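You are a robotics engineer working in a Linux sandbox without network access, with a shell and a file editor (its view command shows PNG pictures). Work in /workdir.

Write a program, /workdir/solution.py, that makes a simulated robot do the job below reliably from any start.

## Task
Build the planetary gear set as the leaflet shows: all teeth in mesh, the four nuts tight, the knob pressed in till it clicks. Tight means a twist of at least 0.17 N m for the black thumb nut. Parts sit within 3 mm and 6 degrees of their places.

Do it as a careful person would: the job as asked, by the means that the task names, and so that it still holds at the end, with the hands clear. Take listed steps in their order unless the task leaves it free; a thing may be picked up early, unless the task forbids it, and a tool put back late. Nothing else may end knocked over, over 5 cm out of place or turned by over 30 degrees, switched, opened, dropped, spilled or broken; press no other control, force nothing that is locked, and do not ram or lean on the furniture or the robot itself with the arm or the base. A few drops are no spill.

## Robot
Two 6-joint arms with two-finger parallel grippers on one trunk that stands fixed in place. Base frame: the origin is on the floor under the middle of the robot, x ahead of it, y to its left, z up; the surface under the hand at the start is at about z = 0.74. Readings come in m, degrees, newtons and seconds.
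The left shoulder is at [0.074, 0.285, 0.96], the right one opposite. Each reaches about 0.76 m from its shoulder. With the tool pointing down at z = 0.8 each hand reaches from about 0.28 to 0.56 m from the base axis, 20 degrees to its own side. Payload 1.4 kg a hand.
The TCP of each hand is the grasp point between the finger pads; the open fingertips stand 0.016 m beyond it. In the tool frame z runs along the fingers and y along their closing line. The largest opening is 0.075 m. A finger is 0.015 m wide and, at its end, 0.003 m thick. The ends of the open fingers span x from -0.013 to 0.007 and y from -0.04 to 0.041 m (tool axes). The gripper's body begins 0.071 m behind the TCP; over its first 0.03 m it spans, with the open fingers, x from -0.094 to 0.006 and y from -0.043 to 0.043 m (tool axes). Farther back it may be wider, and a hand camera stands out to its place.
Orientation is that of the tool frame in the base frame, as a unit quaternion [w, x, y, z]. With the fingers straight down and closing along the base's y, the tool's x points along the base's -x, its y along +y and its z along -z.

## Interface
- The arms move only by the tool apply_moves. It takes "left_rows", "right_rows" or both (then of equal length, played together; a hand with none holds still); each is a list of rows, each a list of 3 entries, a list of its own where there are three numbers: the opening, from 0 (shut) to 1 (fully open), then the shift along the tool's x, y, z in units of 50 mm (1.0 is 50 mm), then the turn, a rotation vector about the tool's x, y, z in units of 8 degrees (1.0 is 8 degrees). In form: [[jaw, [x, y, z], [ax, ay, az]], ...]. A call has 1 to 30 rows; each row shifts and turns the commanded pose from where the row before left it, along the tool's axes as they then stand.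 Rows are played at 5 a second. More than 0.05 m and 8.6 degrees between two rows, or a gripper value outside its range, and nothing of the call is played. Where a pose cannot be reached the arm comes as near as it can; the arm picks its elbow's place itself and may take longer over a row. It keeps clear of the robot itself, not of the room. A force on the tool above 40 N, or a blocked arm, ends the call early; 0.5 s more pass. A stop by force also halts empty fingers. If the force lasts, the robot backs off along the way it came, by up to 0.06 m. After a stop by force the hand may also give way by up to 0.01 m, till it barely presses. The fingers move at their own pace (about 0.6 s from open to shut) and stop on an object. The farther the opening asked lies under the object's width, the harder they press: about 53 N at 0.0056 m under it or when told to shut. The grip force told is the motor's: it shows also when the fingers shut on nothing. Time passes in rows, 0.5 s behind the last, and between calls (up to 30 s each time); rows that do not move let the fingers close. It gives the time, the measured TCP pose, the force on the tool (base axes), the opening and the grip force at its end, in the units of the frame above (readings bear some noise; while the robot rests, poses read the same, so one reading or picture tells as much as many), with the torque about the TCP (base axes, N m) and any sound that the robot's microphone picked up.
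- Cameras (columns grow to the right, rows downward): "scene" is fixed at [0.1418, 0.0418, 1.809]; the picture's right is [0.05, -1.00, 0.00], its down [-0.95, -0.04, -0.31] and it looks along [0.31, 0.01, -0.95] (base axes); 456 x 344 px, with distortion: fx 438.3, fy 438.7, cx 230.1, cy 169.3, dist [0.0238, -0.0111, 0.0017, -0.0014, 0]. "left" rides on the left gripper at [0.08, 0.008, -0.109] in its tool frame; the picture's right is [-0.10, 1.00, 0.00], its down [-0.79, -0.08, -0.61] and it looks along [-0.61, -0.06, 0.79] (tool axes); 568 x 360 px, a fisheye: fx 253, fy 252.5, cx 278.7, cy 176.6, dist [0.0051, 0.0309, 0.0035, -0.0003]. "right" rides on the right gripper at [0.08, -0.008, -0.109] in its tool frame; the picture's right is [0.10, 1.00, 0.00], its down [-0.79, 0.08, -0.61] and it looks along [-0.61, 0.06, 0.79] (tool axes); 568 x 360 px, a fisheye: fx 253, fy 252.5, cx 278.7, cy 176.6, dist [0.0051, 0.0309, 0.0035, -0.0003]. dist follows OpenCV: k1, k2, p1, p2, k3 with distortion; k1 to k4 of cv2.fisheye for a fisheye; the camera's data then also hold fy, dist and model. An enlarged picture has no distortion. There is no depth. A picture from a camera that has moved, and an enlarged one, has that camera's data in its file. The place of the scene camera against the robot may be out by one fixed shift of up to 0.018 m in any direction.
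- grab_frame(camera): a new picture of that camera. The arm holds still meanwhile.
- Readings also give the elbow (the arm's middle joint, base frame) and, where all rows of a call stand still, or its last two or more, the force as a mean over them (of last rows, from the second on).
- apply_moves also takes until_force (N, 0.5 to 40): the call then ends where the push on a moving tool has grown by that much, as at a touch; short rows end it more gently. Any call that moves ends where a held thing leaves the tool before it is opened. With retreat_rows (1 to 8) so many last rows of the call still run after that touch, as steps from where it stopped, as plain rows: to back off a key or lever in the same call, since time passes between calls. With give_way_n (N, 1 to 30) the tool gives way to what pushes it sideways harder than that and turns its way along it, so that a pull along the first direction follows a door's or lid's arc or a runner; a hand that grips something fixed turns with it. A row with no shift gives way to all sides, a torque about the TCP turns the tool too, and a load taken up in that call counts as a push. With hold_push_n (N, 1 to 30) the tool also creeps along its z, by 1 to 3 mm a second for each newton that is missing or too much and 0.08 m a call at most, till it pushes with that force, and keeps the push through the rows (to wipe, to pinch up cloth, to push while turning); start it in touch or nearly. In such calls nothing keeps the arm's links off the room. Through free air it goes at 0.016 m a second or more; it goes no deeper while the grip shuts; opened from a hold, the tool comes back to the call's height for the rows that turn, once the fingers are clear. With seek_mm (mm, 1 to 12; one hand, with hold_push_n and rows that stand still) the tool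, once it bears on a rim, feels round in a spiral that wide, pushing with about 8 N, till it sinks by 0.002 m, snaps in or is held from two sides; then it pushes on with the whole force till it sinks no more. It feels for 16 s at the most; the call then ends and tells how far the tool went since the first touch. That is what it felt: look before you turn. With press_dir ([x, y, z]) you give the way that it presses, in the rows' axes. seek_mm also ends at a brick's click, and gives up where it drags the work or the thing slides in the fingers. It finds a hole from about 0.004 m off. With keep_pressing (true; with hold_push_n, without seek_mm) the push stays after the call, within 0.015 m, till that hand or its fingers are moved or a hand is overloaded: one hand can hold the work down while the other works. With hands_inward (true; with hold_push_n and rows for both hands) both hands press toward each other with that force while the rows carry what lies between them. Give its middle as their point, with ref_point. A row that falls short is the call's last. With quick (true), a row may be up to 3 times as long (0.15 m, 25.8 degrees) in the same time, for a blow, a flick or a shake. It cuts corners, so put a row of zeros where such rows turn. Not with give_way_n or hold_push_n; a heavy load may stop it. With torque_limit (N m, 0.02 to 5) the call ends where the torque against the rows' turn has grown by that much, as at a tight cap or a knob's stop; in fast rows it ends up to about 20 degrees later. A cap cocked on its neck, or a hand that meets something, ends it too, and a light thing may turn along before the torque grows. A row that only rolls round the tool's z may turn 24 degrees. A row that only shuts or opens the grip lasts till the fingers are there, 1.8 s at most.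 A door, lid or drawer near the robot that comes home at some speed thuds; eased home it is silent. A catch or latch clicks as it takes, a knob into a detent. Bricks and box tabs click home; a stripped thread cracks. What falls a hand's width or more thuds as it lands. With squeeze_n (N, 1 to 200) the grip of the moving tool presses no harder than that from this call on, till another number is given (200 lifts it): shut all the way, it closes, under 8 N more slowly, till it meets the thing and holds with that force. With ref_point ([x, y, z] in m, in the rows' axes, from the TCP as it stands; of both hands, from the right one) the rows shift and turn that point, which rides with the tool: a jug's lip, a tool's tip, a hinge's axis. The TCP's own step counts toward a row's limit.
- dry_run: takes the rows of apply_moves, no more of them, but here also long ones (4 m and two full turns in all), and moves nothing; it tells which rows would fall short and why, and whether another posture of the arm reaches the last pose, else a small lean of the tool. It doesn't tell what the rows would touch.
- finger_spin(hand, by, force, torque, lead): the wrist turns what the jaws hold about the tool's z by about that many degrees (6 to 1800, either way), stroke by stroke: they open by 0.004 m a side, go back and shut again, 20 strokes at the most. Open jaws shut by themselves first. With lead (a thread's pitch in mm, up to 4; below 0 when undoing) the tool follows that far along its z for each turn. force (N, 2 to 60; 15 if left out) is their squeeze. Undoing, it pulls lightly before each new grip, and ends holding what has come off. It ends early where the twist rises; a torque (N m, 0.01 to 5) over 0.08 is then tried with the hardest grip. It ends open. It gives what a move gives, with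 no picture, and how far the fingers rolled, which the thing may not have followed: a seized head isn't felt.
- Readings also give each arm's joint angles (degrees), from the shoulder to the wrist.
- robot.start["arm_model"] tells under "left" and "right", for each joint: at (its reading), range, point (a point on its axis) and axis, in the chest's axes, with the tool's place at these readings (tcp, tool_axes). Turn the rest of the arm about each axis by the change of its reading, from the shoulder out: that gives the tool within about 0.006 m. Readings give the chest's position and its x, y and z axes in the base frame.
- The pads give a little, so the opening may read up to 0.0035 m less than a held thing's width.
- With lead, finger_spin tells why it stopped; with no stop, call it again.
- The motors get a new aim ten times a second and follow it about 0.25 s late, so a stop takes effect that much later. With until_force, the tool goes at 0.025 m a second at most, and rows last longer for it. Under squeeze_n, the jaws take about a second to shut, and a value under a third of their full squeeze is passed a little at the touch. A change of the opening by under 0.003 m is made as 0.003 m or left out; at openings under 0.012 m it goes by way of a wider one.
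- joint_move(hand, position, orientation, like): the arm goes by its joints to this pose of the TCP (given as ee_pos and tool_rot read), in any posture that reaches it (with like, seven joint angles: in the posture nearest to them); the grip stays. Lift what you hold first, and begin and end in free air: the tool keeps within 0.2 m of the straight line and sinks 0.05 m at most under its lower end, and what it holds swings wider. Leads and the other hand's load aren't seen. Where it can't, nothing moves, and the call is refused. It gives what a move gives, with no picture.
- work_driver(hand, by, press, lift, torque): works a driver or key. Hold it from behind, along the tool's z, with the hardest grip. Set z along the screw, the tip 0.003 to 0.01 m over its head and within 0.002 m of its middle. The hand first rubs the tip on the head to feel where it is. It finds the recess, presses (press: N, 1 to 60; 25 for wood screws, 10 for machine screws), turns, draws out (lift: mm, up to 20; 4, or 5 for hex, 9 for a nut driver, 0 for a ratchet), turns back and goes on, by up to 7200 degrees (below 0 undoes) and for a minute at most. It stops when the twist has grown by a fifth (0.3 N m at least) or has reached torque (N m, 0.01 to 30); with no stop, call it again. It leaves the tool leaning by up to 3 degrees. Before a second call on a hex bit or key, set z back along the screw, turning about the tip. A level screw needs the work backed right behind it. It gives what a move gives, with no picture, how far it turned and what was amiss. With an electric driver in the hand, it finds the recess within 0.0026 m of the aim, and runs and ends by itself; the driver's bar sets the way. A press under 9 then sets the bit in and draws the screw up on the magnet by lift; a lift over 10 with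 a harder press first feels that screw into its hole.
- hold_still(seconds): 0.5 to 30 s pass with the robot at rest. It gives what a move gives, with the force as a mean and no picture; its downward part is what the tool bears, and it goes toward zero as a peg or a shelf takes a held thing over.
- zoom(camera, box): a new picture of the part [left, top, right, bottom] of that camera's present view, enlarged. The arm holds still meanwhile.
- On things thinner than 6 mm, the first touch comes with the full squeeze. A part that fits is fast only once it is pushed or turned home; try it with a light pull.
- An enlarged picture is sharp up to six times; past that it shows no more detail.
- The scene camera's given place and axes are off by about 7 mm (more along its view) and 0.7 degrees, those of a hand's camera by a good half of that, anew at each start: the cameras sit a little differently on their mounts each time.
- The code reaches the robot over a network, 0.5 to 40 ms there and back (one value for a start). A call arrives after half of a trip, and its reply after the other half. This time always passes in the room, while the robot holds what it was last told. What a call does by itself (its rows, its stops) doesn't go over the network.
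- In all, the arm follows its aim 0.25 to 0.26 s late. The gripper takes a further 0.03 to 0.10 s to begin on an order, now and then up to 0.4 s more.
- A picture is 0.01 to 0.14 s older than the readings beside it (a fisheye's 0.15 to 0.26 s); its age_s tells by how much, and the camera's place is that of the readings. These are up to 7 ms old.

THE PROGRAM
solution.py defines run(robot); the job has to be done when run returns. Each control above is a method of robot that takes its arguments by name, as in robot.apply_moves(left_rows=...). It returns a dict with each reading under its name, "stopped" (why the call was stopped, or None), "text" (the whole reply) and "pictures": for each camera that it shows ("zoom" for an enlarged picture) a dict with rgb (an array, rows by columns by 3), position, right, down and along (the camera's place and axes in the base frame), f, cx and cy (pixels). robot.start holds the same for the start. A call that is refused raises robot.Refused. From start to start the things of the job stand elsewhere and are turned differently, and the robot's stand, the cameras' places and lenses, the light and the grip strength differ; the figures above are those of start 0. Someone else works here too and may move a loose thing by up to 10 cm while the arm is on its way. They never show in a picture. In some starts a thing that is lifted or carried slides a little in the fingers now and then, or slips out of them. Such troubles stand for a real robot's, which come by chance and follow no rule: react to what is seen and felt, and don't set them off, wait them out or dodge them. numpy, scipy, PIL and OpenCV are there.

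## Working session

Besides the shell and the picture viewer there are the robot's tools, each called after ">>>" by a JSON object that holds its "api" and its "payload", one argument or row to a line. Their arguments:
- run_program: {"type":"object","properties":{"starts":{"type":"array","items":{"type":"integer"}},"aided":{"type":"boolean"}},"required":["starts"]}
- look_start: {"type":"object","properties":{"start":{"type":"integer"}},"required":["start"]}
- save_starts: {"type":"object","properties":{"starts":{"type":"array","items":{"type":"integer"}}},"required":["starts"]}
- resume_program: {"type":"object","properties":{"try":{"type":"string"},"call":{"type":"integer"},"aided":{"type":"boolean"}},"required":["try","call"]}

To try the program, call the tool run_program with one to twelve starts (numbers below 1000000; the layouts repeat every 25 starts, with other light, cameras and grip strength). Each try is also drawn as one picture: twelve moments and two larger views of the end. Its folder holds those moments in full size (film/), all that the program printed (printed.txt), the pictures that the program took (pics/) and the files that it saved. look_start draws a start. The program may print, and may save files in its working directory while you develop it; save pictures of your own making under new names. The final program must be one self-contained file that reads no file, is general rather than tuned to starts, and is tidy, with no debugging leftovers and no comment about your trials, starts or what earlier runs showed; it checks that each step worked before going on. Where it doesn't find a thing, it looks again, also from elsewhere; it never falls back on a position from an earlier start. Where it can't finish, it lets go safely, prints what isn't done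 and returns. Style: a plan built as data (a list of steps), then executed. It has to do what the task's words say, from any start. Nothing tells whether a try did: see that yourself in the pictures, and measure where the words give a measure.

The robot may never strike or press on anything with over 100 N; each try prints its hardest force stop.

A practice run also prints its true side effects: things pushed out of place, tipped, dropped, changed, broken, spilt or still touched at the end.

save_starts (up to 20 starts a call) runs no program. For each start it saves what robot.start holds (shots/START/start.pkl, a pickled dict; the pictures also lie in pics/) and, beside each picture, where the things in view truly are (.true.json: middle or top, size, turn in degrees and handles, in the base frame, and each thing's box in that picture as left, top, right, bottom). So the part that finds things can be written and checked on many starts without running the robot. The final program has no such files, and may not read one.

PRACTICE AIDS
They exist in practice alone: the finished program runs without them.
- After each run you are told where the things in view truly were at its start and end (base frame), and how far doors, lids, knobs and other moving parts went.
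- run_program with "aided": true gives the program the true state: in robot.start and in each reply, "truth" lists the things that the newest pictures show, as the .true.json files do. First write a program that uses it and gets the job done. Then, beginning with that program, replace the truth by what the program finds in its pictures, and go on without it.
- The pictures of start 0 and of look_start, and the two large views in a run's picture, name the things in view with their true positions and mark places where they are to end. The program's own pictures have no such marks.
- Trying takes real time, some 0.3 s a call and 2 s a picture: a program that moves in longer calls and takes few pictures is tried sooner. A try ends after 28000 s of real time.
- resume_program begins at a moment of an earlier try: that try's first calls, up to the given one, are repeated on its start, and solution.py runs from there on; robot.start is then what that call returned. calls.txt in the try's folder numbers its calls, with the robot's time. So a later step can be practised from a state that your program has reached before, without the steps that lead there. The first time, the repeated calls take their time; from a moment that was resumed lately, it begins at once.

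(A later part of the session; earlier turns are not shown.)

```bash
cd /workdir; wc -l src/*; ls runs | tail -30
```

```text
   121 src/10_geometry.py
   233 src/20_shapes.py
   387 src/30_vision.py
   272 src/40_arm.py
   162 src/50_bench.py
    60 src/60_moves.py
   115 src/65_grasps.py
   763 src/70_builder.py
     5 src/90_run.py
  2118 total
025_start0
026_start0
027_start0
028_start0
029_start1
029_start10
029_start16
029_start19
029_start3
029_start5
030_start3
031_start3
032_start1
032_start10
032_start16
032_start19
032_start3
032_start5
033_start26
033_start30
033_start31
033_start33
033_start34
033_start35
033_start37
033_start41
033_start42
033_start44
033_start45
033_start46
```

```bash
cd /workdir; cat src/70_builder.py
```

```text
# ---------------------------------------------------------------- the plan

@dataclass(frozen=True, eq=False)
class Step:
    """One part of the leaflet, with its spot on the base. The heights, in mm, are those of its underside: where it
    meets something on the way down, where it rests when put in, and where it is home once it is finished."""
    shape: Shape
    spot: np.ndarray
    gates: tuple
    rest: float
    home: float
    finish: str = ""


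CENTRE = np.zeros(3)
PLAN = [Step(RING, CENTRE, (PLATE + 3,), PLATE, PLATE),
        *(Step(BUSHING, stud, (STUD_TOP,), PLATE, PLATE) for stud in STUDS),
        *(Step(PLANET, stud, (STUD_TOP, PLATE + 26, PLATE + 16), PLATE, PLATE) for stud in STUDS),
        Step(SUN, CENTRE, (PLATE + 12,), PLATE, PLATE),
        Step(BRIDGE, CENTRE, (STUD_TOP,), PLATE + 26, PLATE + 26),
        *(Step(NUT, stud, (STUD_TOP,), STUD_TOP - 1.55, PLATE + 36, "tighten") for stud in STUDS),
        Step(KNOB, CENTRE, (PLATE + 36,), PLATE + 17, PLATE + 14, "press")]


# ---------------------------------------------------------------- the work

AXES = np.r_[np.eye(3), -np.eye(3)]
SPARE_SPOTS = [(0.3, 0.18), (0.33, 0.23), (0.26, 0.2), (0.33, 0.3), (0.32, 0.38)]
NUDGES = np.vstack([np.zeros((2, 2)), circle(1.9, 6)[[0, 3, 1, 4, 2, 5]]]) * MM
WIGGLES = {PLANET: (-4, 4, -9, 9, -15, 15), SUN: (-4, 4, -9, 9, -15, 15), BRIDGE: (-2, 2, -3, 3), KNOB: (-5, 5, -5, 5)}
MOST_LEAN = {NUT: 7.5, BUSHING: 22.5, KNOB: 90}
PITCH, CATCH_TURN, TIGHT, MOST_PUSH, TRIES = 1.25, 45, 0.33, 32, 10
WORK_X = 0.3
SURVEY = {"left": [(0.39, 0.2, 0), (0.47, 0.22, 18), (0.47, 0.44, 18), (0.39, 0.48, 0)],
          "right": [(0.39, -0.08, 0), (0.47, -0.12, 18), (0.47, -0.32, 18), (0.39, -0.33, 0)]}
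NEAR_SURVEY = {"left": [(0.27, 0.42, -15), (0.27, 0.24, -15), (0.27, 0.1, -15), (0.42, 0.1, 10)],
               "right": [(0.27, -0.42, -15), (0.27, -0.24, -15), (0.27, -0.1, -15), (0.45, -0.45, 10)]}


class Trouble(Exception):
    """A step did not work out; it is worth another try."""


class Builder:
    def __init__(self, robot):
        self.robot, self.bench = robot, Bench()
        self.arms = [Arm(robot, side) for side in SHOULDERS]
        self.sightings, self.stand, self.work_y = [], 0, 0.0
        self.taken, self.in_doubt, self.setbacks = None, False, 0

    # ---- moving

    def park(self, arm):
        rest = aimed([0.27, 0.4 * arm.sign, 0.96])
        if norm(arm.tool[:3, 3] - rest[:3, 3]) > 0.04:
            travel(arm, rest, self.bench.relief(), 0)

    def go(self, arm, target, without=None):
        """Travels to a pose, with the other hand out of the way."""
        if target is None:
            raise Trouble("no pose within reach")
        for other in self.arms:
            if other is not arm:
                self.park(other)
        if not travel(arm, target, self.bench.relief(without)):
            self.check_grip(arm)
            raise Trouble("the arm was stopped on its way")

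    def nearer_arm(self, point):
        return min(self.arms, key=lambda arm: norm(point - SHOULDERS[arm.side]))

    def overlook(self, arm, x, y, lean):
        """A wide picture from high above the table."""
        arm.opening = FULL_OPENING
        self.go(arm, aimed([x, y, 0.93], heading(np.array([x, y, 0]) - SHOULDERS[arm.side]) / 2, lean * DEG))
        return arm.glance()

    # ---- the base, and calibration by it

    def check_camera(self, arm):
        for shift in (0.0, 0.05, -0.05):
            view = self.overlook(arm, 0.3 + shift, arm.sign * (0.24 + shift), -5)
            arm.gains = arm.gains * white_balance(view)
            if arm.find_fingers(arm.zoom(carry(arm.tool, [[0, 0.05, 0.016], [0, -0.05, 0.016], [0, 0, -0.03]]), 1.15)):
                return
        raise Trouble("the fingers were not made out")

    def rim_in(self, arm, view):
        votes, middle = Plan(view, TABLE + 0.013, arm.fingers()).rim()
        if votes > 0.21:
            self.bench.base = pose(np.eye(3) if self.bench.base is None else self.bench.base[:3, :3], [*middle[:2], TABLE])
        return votes > 0.21

    def find_base(self):
        spots = [(0.43, 0.14, 10), (0.43, -0.05, 10), (0.34, 0.1, 0), (0.34, -0.1, 0), (0.47, 0.28, 18), (0.47, -0.2, 18)]
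        for spot in spots:
            arm = self.nearer_arm(np.array(spot))
            if self.rim_in(arm, self.overlook(arm, *spot)):
                return
        raise Trouble("the base was not found")

    def base_view(self, arm):
        return arm.zoom(carry(self.bench.base, np.c_[circle(0.1, 8), np.full(8, 0.02)]), 1.0)

    def sight_base(self, arm, level=True, extra=()):
        """Measures the base from where the hand is; extra lists more parts on it. Returns the picture, or None if that failed."""
        bench, view = self.bench, self.base_view(arm)
        if view is None:
            return None
        guess = pose(rz(spin(bench.base)), [*bench.base[:2, 3], TABLE]) if level else bench.base
        model = BASE.carrying([(step.shape, frame) for step, frame in bench.built.items() if step.shape in (BUSHING, BRIDGE)])
        others = [(step.shape, guess @ frame) for step, frame in bench.built.items() if step.shape not in (BUSHING, BRIDGE)]
        others += [(shape, guess @ frame) for shape, frame in extra] + arm.in_view()
        options = dict(shift=np.array([20, 20, 1 if level else 20]) * MM, turn=np.array([0.25, 0.25, 5] if level else [4, 4, 4]) * DEG)
        fit = fit_shape([view], model, guess, others, (3, 2, 1.3, 0.8), **options)
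        if fit.score < 0.53 or not level:
            starts = [shifted(guess, offset) for offset in [np.zeros(3), *np.c_[circle(0.014, 4), np.zeros(4)]]]
            rough = max((fit_shape([view], model, start, others, (14, 9, 5, 3), **options) for start in starts), key=Fit.merit)
            rough = fit_spins([view], model, rough.frame, others, reaches=(2.4, 1.5), **options)
            fit = max(fit, fit_shape([view], model, rough.frame, others, (1.5, 1, 0.8), **options), key=Fit.merit)
        keep("base", view, [(BASE, fit.frame)] + [(a, fit.frame @ b) for a, b in model.riders] + others, fit.score)  #dev
        note("  base", fit.score, gap6(difference(fit.frame, guess)))  #dev
        if fit.score < (0.33 if level and norm(difference(fit.frame, guess)[:3]) < 4 * MM else 0.45):
            return None
        bench.base = fit.frame @ pose(rz(-np.round(wrap(spin(fit.frame) - spin(guess)) / BASE.period) * BASE.period))
        return view

    def need_base(self, arm):
        if not self.sight_base(arm):
            raise Trouble("the base is not where it was")

    def calibrate_arm(self, arm, looks, distance):
        """Sights the base from several sides and solves for the arm's and the camera's errors."""
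        arm.opening, count = FULL_OPENING, 0
        for aside, lean in looks:
            target = viewpoint(arm, self.bench.base[:3, 3] + UP * 0.015, (0.025, 0, distance), self.bench, aside * DEG * arm.sign, lean * DEG)
            if target is None:
                continue
            self.go(arm, target)
            if view := self.sight_base(arm, False) or self.rim_in(arm, arm.glance()) and self.sight_base(arm, False):
                seen = inverse(view.frame) @ self.bench.base
                self.sightings.append((arm, view.angles, seen, self.stand))
                misses = calibrate(self.arms, self.sightings)
                self.bench.base = arm.tool_at(view.angles) @ arm.mount @ seen
                count += 1
        if count < 2:
            raise Trouble("the base could not be measured")
        return misses

    def pull_base(self, spots, way):
        """Draws the base by the leading one of these studs, as much of the way as the arm can follow."""
        def measure(arm, thing):
            self.need_base(arm)
            thing.frame = bench.base @ pose(position=spot)

        bench = self.bench
        spot = max(spots, key=lambda stud: way @ bench.base[:3, :3] @ stud)
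        stud = Thing(STUD, bench.base @ pose(position=spot), failures=self.setbacks)
        ends = [(8 * (1 - share), shifted(bench.base, way * share + 0.032 * unit(way))) for share in (1, 0.9, 0.8, 0.65, 0.5)]
        grasp = choose_grasp(self.arms, stud, HOLDS[STUD], [Purpose("pull", 0, ends, 0.05, 45, False)], bench, BASE)
        if grasp is None:
            raise Trouble("the base is out of reach")
        arm, end = grasp.arm, best_placing(grasp.arm, grasp.grip, grasp.hold.width * MM, grasp.purpose, bench.relief(BASE))[1]
        self.take_hold(stud, grasp, measure)
        start, way, arm.held = arm.tool, (end - stud.frame)[:3, 3] * [1, 1, 0], None
        arm.glide(shifted(start, way), pace=0.012, push=4.5 * unit(way), rest=1)
        bench.base = shifted(bench.base, (arm.tool - start)[:3, 3] * [1, 1, 0])
        self.stand += 1
        self.let_go(arm, grasp.opening, 0.05)

    def draw_near(self):
        """As long as the base has a bare stud, draws it out from between the mats and then to where both hands reach it."""
        spots = [step.spot for step in PLAN if step.shape is BUSHING and step not in self.bench.built]
        for _ in range(4):
            x, y = self.bench.base[:2, 3] - [WORK_X, self.work_y]
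            if not spots or abs(x) < 0.025 and abs(y) < 0.035:
                break
            self.pull_base(spots, np.array([-x, -y if x < 0.025 else np.clip(-y, -0.015, 0.015), 0]))
            self.calibrate_arm(self.nearer_arm(self.bench.base[:3, 3] + [0, 0.05, 0]), [(0, 0), (-50, 20)], 0.12)
            note("pulled", self.bench.base[:3, 3] / MM, spin(self.bench.base) / DEG)  #dev

    def prepare(self):
        """Gets to know the cameras, the arms and the table, and brings the base within easy reach."""
        for arm in self.arms:
            self.park(arm)
        for arm in self.arms:
            self.check_camera(arm)
        self.find_base()
        self.stand += 1
        first = self.nearer_arm(self.bench.base[:3, 3])
        for arm in sorted(self.arms, key=lambda arm: arm is not first):
            self.calibrate_arm(arm, [(0, 10), (-35, 25), (35, 0)], 0.15)
        if not self.bench.surveyed:
            self.work_y = float(self.bench.base[1, 3] - np.clip(self.bench.base[1, 3], -0.12, 0.12))
        self.survey(SURVEY)
        self.draw_near()
        self.calibrate_arm(self.arms[0], [(0, 35), (50, 10), (20, -20)], 0.12)
        misses = self.calibrate_arm(self.arms[1], [(0, 0), (-50, 20), (0, 35), (50, 10), (20, -20)], 0.12)
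        note("calibrated", gap6(np.sqrt((misses ** 2).mean(0))))  #dev
        self.bench.loose, self.bench.leads = [], []
        self.survey(SURVEY)
        for knob in self.bench.parts(KNOB):
            self.examine(knob)

    # ---- finding parts

    def wanted(self):
        return [step.shape for step in PLAN if step not in self.bench.built]

    def survey(self, spots):
        views = [(self.overlook(arm, *spot), arm.fingers()) for arm in self.arms for spot in spots[arm.side]]
        if not self.bench.surveyed:
            self.bench.note_furniture(views)
        self.bench.note_parts(views, self.wanted())

    def measure(self, arm, thing):
        """Fits a loose part in an enlarged picture from where the hand is. True if it is there."""
        shape, others = thing.shape, self.bench.assembly() + arm.in_view()
        for _ in range(2):
            view = arm.zoom(thing.middle + AXES * (shape.size / 2 + (5 if thing.measured else 16) * MM), 1.0)
            if view is None:
                return False
            fits = [fit_shape([view], shape, thing.frame, others, (5, 3, 2, 1, 0.6), 6 * MM, 5 * DEG)] if thing.measured else []
            for upright in (True, False):
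                if not fits or max(fits, key=Fit.merit).score < 0.58 or (shape is BUSHING and len(fits) > thing.measured):
                    for floor in self.bench.floors(thing.middle):
                        fits += recognise(view, shape, thing.middle, floor, others, upright)
            fit = max(fits, key=Fit.merit, default=Fit(thing.frame))
            keep(shape.name, view, [(shape, fit.frame)], fit.score)  #dev
            note("  seen", shape.name, fit.score, "tilt", tilt(fit.frame) / DEG, carry(fit.frame, shape.middle) / MM, "moved", (carry(fit.frame, shape.middle) - thing.middle) / MM)  #dev
            if fit.score < 0.48:
                return False
            moved = norm(carry(fit.frame, shape.middle) - thing.middle)
            thing.frame, thing.measured = levelled(shape, fit.frame), True
            if moved < 0.014:
                break
        return True

    def examine(self, thing):
        """Takes a close look at a loose part. If it is not there, forgets it and notes what is around instead."""
        bench, arm, views = self.bench, self.nearer_arm(thing.middle), []
        spot = (0.02, 0, 0.11) if thing.shape.size > 0.08 else (0, 0, 0.07)
        for aside in (0, 40 * DEG * arm.sign):
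            arm.opening = FULL_OPENING
            if (target := viewpoint(arm, thing.middle, spot, bench, aside)) is not None:
                self.go(arm, target)
                if self.measure(arm, thing):
                    bench.loose = [other for other in bench.loose if other is thing or norm((other.middle - thing.middle)[:2]) > 9 * MM]
                    return True
                views.append((arm.glance(), arm.fingers()))
        bench.forget(thing)
        bench.note_parts(views, [thing.shape] * self.wanted().count(thing.shape))
        return False

    def find(self, shape):
        """A measured loose part of this kind. After some false leads, or with none, the table is surveyed anew."""
        bench = self.bench
        for spots in (None, SURVEY, NEAR_SURVEY):
            if spots:
                bench.loose = [thing for thing in bench.loose if not (thing.is_doubtful and thing.shape is shape)]
                self.survey(spots)
            for doubt in (1.5, 1.5, 3, 9):
                things = sorted(bench.parts(shape), key=lambda thing: (thing.failures + doubt * thing.is_doubtful, thing.middle[0] - 0.1 * thing.votes))
                if things and self.examine(things[0]):
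                    return things[0]
        self.in_doubt = True
        raise Trouble(f"no {shape.name} was found")

    # ---- taking and letting go

    def take_hold(self, thing, grasp, measure):
        """Closes the fingers on a part, after a last look from just above it."""
        arm, hold = grasp.arm, grasp.hold
        lift = max(0.02, 10 * MM - self.bench.relief().room(carry(thing.frame @ grasp.grip, hand_skin(hold.width * MM)), 3 * MM))
        arm.opening = grasp.opening
        self.go(arm, shifted(thing.frame @ grasp.grip, UP * lift))
        measure(arm, thing)
        tool, leeway = thing.frame @ grasp.grip, 1.6 if hold is BY_ITS_ENDS else 1
        arm.play(arm.line(shifted(tool, UP * lift * 0.7), 0.005) + arm.line(tool, 0.002), 1)
        if arm.settle(tool, UP * 0.01, 1.5 * MM * leeway) > 3 * MM * leeway:
            self.let_go(arm, grasp.opening, lift)
            raise Trouble(f"the hand did not get to the {thing.shape.name}")
< truncated lines 283-494 >
...           (turn, nudge), (stride, push) = ways[0], (3, 3) if stuck else (20, 0)
            arm.glide(self.hand_for(arm, shifted(aim, [*nudge, 0]), max(level - 3.5, before - stride), turn), pace=0.003 if turn else 0.0013, push=-UP * push, rest=1)
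            self.check_grip(arm)
            note("  sink", level, "turn", turn, "at", self.height(arm), gap6(difference(arm.tool @ arm.held.frame, seat))[[0, 1, 3, 4, 5]], arm.force)  #dev
            if not turn:
                aim = shifted(seat, np.clip((aim - seat - 0.5 * (arm.tool @ arm.held.frame - seat))[:3, 3], -2 * MM, 2 * MM) * [1, 1, 0])
            if self.height(arm) > before - (2 if stuck else 15):
                ways, stuck = ways[stuck:], True
        return self.height(arm) <= level

    def catch_thread(self, arm, step, seat):
        """Turns a nut on the tip of its stud. True if it then withstands a light pull."""
        arm.play(arm.line(self.hand_for(arm, seat, step.rest), 0.001)
                 + arm.line(self.hand_for(arm, seat, step.rest - 0.5), 0.0002, (0, 0, -1.5))
                 + arm.line(self.hand_for(arm, seat, step.rest - 0.5, -CATCH_TURN), 0.025, (0, 0, -1.5)), 1)
        low = self.height(arm)
        note("  turned on", low, gap6(difference(arm.tool @ arm.held.frame, seat)), arm.force, arm.twist)  #dev
        arm.glide(self.hand_for(arm, seat, low + 2, -CATCH_TURN), pace=0.001, push=(0, 0, 3), rest=1)
        self.check_grip(arm)
        note("  pulled", self.height(arm), arm.force)  #dev
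        return self.height(arm) < low + 2.5

    def lower(self, arm, step, seat):
        """Takes the held part through its gates, pecking around where it stops on one. True once it is through."""
        wiggles = WIGGLES.get(step.shape, ())
        for gate in step.gates:
            for count, nudge in enumerate(NUDGES):
                aim = shifted(seat, [*nudge, 0])
                if count:
                    arm.glide(self.hand_for(arm, aim, gate + 4), pace=0.02)
                    arm.settle(self.hand_for(arm, aim, gate + 3), arm.held.frame[:3, 3], 1 * MM, 2)
                if self.catch_thread(arm, step, aim) if step.shape is NUT else self.sink(arm, aim, max(gate - 4.5, step.rest + 1.5), wiggles):
                    break
            else:
                return False
            seat = aim
        if step.shape is not NUT and self.sink(arm, seat, step.rest + 4, wiggles):
            self.sink(arm, seat, step.rest + 1.5, wiggles[:2])
        return True

    def inspect(self, arm, step, frame):
        """Looks for a part over its spot, and notes how the gears stand. Returns its frame on the base, if it is seen."""
        bench = self.bench
        if not (wide := self.sight_base(arm, extra=[(step.shape, frame)])):
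            return None
        guess, others = bench.base @ frame, bench.assembly(step) + [arm.fingers()]
        view, play = arm.zoom(carry(guess, step.shape.points), 1.6), 1.5 if step.shape is RING else 0.4
        starts = [shifted(guess, UP * (level * MM - frame[2, 3])) for level in np.arange(step.home, step.gates[0] + 3, 4)]
        options = dict(shift=np.array([play, play, 10]) * MM, turn=np.array([2, 2, 20]) * DEG)
        fit = max((fit_shape([view], step.shape, start, others, (3, 2, 1), **options) for start in starts), key=Fit.merit)
        if step.shape not in (BUSHING, BRIDGE):
            fit = fit_spins([view], step.shape, fit.frame, others, reaches=(2, 1, 0.6), **options)
        keep("placed", view, [(step.shape, fit.frame)], fit.score)  #dev
        note(" placed", fit.score, gap6(difference(inverse(bench.base) @ fit.frame, frame)))  #dev
        for other in [other for other in bench.built if other.shape in (RING, PLANET) and step.shape is PLANET]:
            around = bench.assembly(other) + [(step.shape, fit.frame), arm.fingers()]
            gear = fit_spins([wide], other.shape, bench.base @ bench.built[other], around, reaches=(2, 1, 0.7), shift=0.7 * MM, turn=np.array([0.3, 0.3, 20]) * DEG)
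            note("  gear", gear.score, gap6(difference(inverse(bench.base) @ gear.frame, bench.built[other])))  #dev
            if gear.score > 0.4:
                self.note_built(other, inverse(bench.base) @ gear.frame, other.home)
        return inverse(bench.base) @ fit.frame if fit.score > 0.33 else None

    def note_built(self, step, found, level):
        self.bench.built[step] = pose(rz(spin(found)), [*(found[:2, 3] if step.shape is RING else step.spot[:2]), level * MM])

    def review(self, step, frame, arm=None):
        """Inspects a part's spot from where that hand is, then from other sides, until the part is seen."""
        found = self.inspect(arm, step, frame) if arm else None
        for aside, lean in ((0, 0), (45, 10), (-45, 10)):
            if found is None:
                point = carry(self.bench.base @ frame, step.shape.middle)
                arm = self.nearer_arm(point)
                arm.opening = FULL_OPENING
                self.go(arm, viewpoint(arm, point, (0.02, 0, 0.08), self.bench, aside * DEG, lean * DEG))
                found = self.inspect(arm, step, frame)
        return found

    def accept(self, step, found):
        """Notes a part that was seen over its spot: as built if it is down, else as one to be taken again."""
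        if found is not None and found[2, 3] < (step.rest + 4) * MM:
            self.note_built(step, found, step.rest)
        elif found is not None:
            self.bench.loose.append(Thing(step.shape, self.bench.base @ found, 9, True, -1))
        return step in self.bench.built

    def fit_part(self, step):
        arm, self.in_doubt = self.fetch(step), True
        for other in self.arms:
            other.heard = ""
        for _ in range(2):
            seat, opening = self.line_up(arm, step)
            if self.lower(arm, step, seat) or self.is_threaded(step, arm.tool @ arm.held.frame):
                break
        else:
            raise Trouble(f"the {step.shape.name} does not go in")
        frame = pose(rz(spin(inverse(self.bench.base) @ arm.tool @ arm.held.frame)), step.spot + UP * step.rest * MM)
        self.let_go(arm, opening, 0.05)
        arm.set_opening(FULL_OPENING, 3)
        if not self.accept(step, self.review(step, frame, arm)):
            raise Trouble(f"the {step.shape.name} is not in its place")

    # ---- tightening and pressing

    def firm_up(self, arm):
        """Turns on by a few degrees at a time until the wrist bears the wanted twist. True if it came to that."""
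        for _ in range(10):
            arm.glide(turned(arm.goal, rz(-3 * DEG), carry(arm.goal, [-1 * MM, 0, 0])), pace=0.008, rest=2)
            note("  firm", arm.twist, (arm.command - arm.motors)[5] / DEG, gap6(np.r_[0, 0, 0, arm.angles[3:]])[5], arm.heard)  #dev
            if arm.twist > TIGHT:
                return True
        return False

    def tighten(self, step):
        """Runs a nut down its stud stroke by stroke, the last part slowly, and makes it tight."""
        def hand(turn, level):
            return aimed(carry(bench.base, step.spot + UP * (level + 21) * MM), turn) @ pose(position=[1 * MM, 0, 0])

        def swing_of(arm):
            turns = heading(hand(0, 0)[:3, 3] - SHOULDERS[arm.side]) + np.arange(110, -111, -5) * DEG
            return [turn for turn in turns if arm.strain(hand(turn, step.rest)) < np.inf and abs(arm.solve(hand(turn, step.home))[5]) < 101 * DEG]

        bench, opening = self.bench, (HOLDS[NUT].width + 11) * MM
        arm = max(self.arms, key=lambda arm: min(len(swing_of(arm)), 30) - norm(arm.tool[:3, 3] - hand(0, 0)[:3, 3]))
        turns, level, arm.opening = swing_of(arm), bench.built[step][2, 3] / MM, opening
        if len(turns) < 8:
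            raise Trouble("the nut is out of reach")
        self.go(arm, hand(turns[0], level + 22))
        self.need_base(arm)
        arm.glide(hand(turns[0], level), pace=0.002, rest=1)
        arm.settle(hand(turns[0], level), UP * 0.01, 2 * MM, 2)
        while level > step.home - 1.2 * PITCH:
            arm.set_opening(0)
            if abs(arm.width / MM - HOLDS[NUT].width) > 4:
                raise Trouble("the nut was not gripped")
            stroke = [(turns[0], level)]
            while (left := stroke[-1][0] - turns[-1]) > DEG:
                turn = min(left, (23 if stroke[-1][1] > step.home + 0.5 * PITCH else 6) * DEG)
                stroke.append((stroke[-1][0] - turn, stroke[-1][1] - PITCH * turn / (2 * np.pi)))
            free = arm.play([arm.lead(arm.solve(hand(turn, max(low, step.home)))) for turn, low in stroke[1:]], quick=True, torque_limit=0.25)
            note("  stroke", level, (turns[0] - heading(-arm.tool[:3, 0])) / DEG % 360, arm.twist, arm.force, arm.width / MM, arm.reply["stopped"], arm.heard)  #dev
            tight = not free and self.firm_up(arm)
            turn = turns[0] - (turns[0] - heading(-arm.tool[:3, 0]) + 0.5) % (2 * np.pi) + 0.5
            level -= PITCH * max(turns[0] - turn, 30 * DEG) / (2 * np.pi)
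            self.note_built(step, bench.built[step], max(level, step.home))
            if tight:
                self.let_go(arm, opening, 0.05)
                return self.confirm(arm, step)
            arm.set_opening(opening)
            arm.play([arm.lead(arm.solve(hand(back, max(level, step.home)))) for back in np.linspace(turn, turns[0], 10)[1:]], quick=True)
        raise Trouble("the nut does not get tight")

    def press(self, step):
        """Presses the middle of the knob with the shut fingertips, harder and harder, until it clicks."""
        def hand(level):
            top = carry(self.bench.base, step.spot + UP * (level * MM + KNOB.height)) + [*1.5 * NUDGES[self.setbacks % len(NUDGES)], 0]
            return aimed(top, heading(top - SHOULDERS[arm.side]), 8 * DEG) @ pose(position=[-2.5 * MM, 0, -16 * MM])

        def bear(*forces):
            return arm.play([arm.lead(arm.solve(hand(step.home)), (0, 0, -force)) for force in np.linspace(*forces, 7)[1:]], 2)

        def clicked():
            return any("snap" in other.heard or "click" in other.heard for other in self.arms)

        arm, force = self.nearer_arm(self.bench.base[:3, 3]), 0
        arm.opening = FULL_OPENING
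        self.go(arm, hand(step.rest + 22))
        self.need_base(arm)
        arm.set_opening(0)
        arm.settle(hand(step.rest + 7), UP * 16 * MM, 1 * MM)
        arm.glide(hand(step.home), pace=0.0015)
        while force < MOST_PUSH and not clicked() and bear(force, force + 4):
            force += 4
            note("  press", force, gap6(difference(arm.tool, hand(step.home), UP * 16 * MM)), arm.force, arm.heard)  #dev
        if arm.in_step:
            bear(force, 0)
        self.let_go(arm, 0, 0.05)
        if not clicked():
            raise Trouble("the knob has not clicked")
        self.confirm(arm, step)

    def confirm(self, arm, step):
        """Sees that a finished part is home."""
        arm.set_opening(FULL_OPENING, 3)
        found = self.review(step, pose(self.bench.built[step][:3, :3], step.spot + UP * step.home * MM), arm)
        if found is None or found[2, 3] > (step.home + 4) * MM:
            raise Trouble(f"the {step.shape.name} is not home")
        self.note_built(step, found, step.home)

    # ---- the whole job

    def free_hands(self):
        """Sets down what the hands hold, notes where they lost something, and lifts them clear."""
        for arm in self.arms:
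            if arm.held and arm.has_lost():
                point = carry(arm.tool @ arm.held.frame, arm.held.shape.middle)
                self.bench.loose.append(Thing(arm.held.shape, pose(position=[*point[:2], self.bench.floors(point)[-1]]), 9, failures=-1))
                arm.held, self.in_doubt = None, True
            if arm.held:
                self.put_down(arm, self.spare_places(self.taken))
            elif arm.tool[2, 3] < TABLE + 0.13:
                self.let_go(arm, min(max(arm.opening, arm.width + 8 * MM), FULL_OPENING), 0.04)

    def audit(self, step):
        """Looks anew whether a step's part is on the base. True if it is seen there, down or not."""
        if any(thing.measured and self.bench.floors(thing.middle)[0] > TABLE + 0.01 for thing in self.bench.parts(step.shape)):
            return True
        known = self.bench.built.pop(step, None)
        found = self.review(step, self.places(step)[0] if known is None else known)
        if self.accept(step, found) and known is not None:
            self.bench.built[step] = known
        return found is not None

    def recover(self, step):
        """After a mishap, finds out anew where the base is and what is on it."""
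        self.free_hands()
        if not self.in_doubt:
            return
        arm = self.nearer_arm(self.bench.base[:3, 3])
        arm.opening = FULL_OPENING
        self.go(arm, viewpoint(arm, self.bench.base[:3, 3] + UP * 0.015, (0.025, 0, 0.12), self.bench))
        if not self.sight_base(arm):
            self.find_base()
            self.stand += 1
            self.calibrate_arm(self.nearer_arm(self.bench.base[:3, 3]), [(0, 10), (-35, 25), (35, 0)], 0.15)
        self.draw_near()
        if not self.audit(step) and step.shape is PLANET:
            self.audit(next(other for other in PLAN if other.shape is BUSHING and other.spot is step.spot))
        self.in_doubt = False

    def do(self, step):
        """Carries out a step, and before it any earlier one that has come undone."""
        for due in PLAN[:PLAN.index(step) + 1]:
            if due not in self.bench.built:
                note("STEP", PLAN.index(due), due.shape.name)  #dev
                self.fit_part(due)
                if due.finish: checkpoint(self)  #dev
        if step.finish:
            self.in_doubt = True
            getattr(self, step.finish)(step)
        self.in_doubt = False

    def persist(self, action, remedy, *arguments):
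        """Tries an action again and again, with the remedy in between. True once it has worked."""
        for attempt in range(TRIES):
            self.setbacks = attempt
            try:
                if attempt:
                    remedy(*arguments)
                action(*arguments)
                return True
            except (Trouble, self.robot.Refused) as trouble:
                print(f"Trying again, as {trouble}.")
                note("TROUBLE", trouble, true_state())  #dev
        return False

    def withdraw(self):
        self.free_hands()
        for arm in self.arms:
            self.park(arm)

    def build(self, plan):
        """Works through the plan, and returns the steps that are not done."""
        left = list(plan)
        if self.bench.built or self.persist(self.prepare, self.free_hands):
            checkpoint(self)  #dev
            while left and self.persist(self.do, self.recover, left[0]):
                left.pop(0)
                checkpoint(self)  #dev
        self.persist(self.withdraw, self.free_hands)
        return left
```

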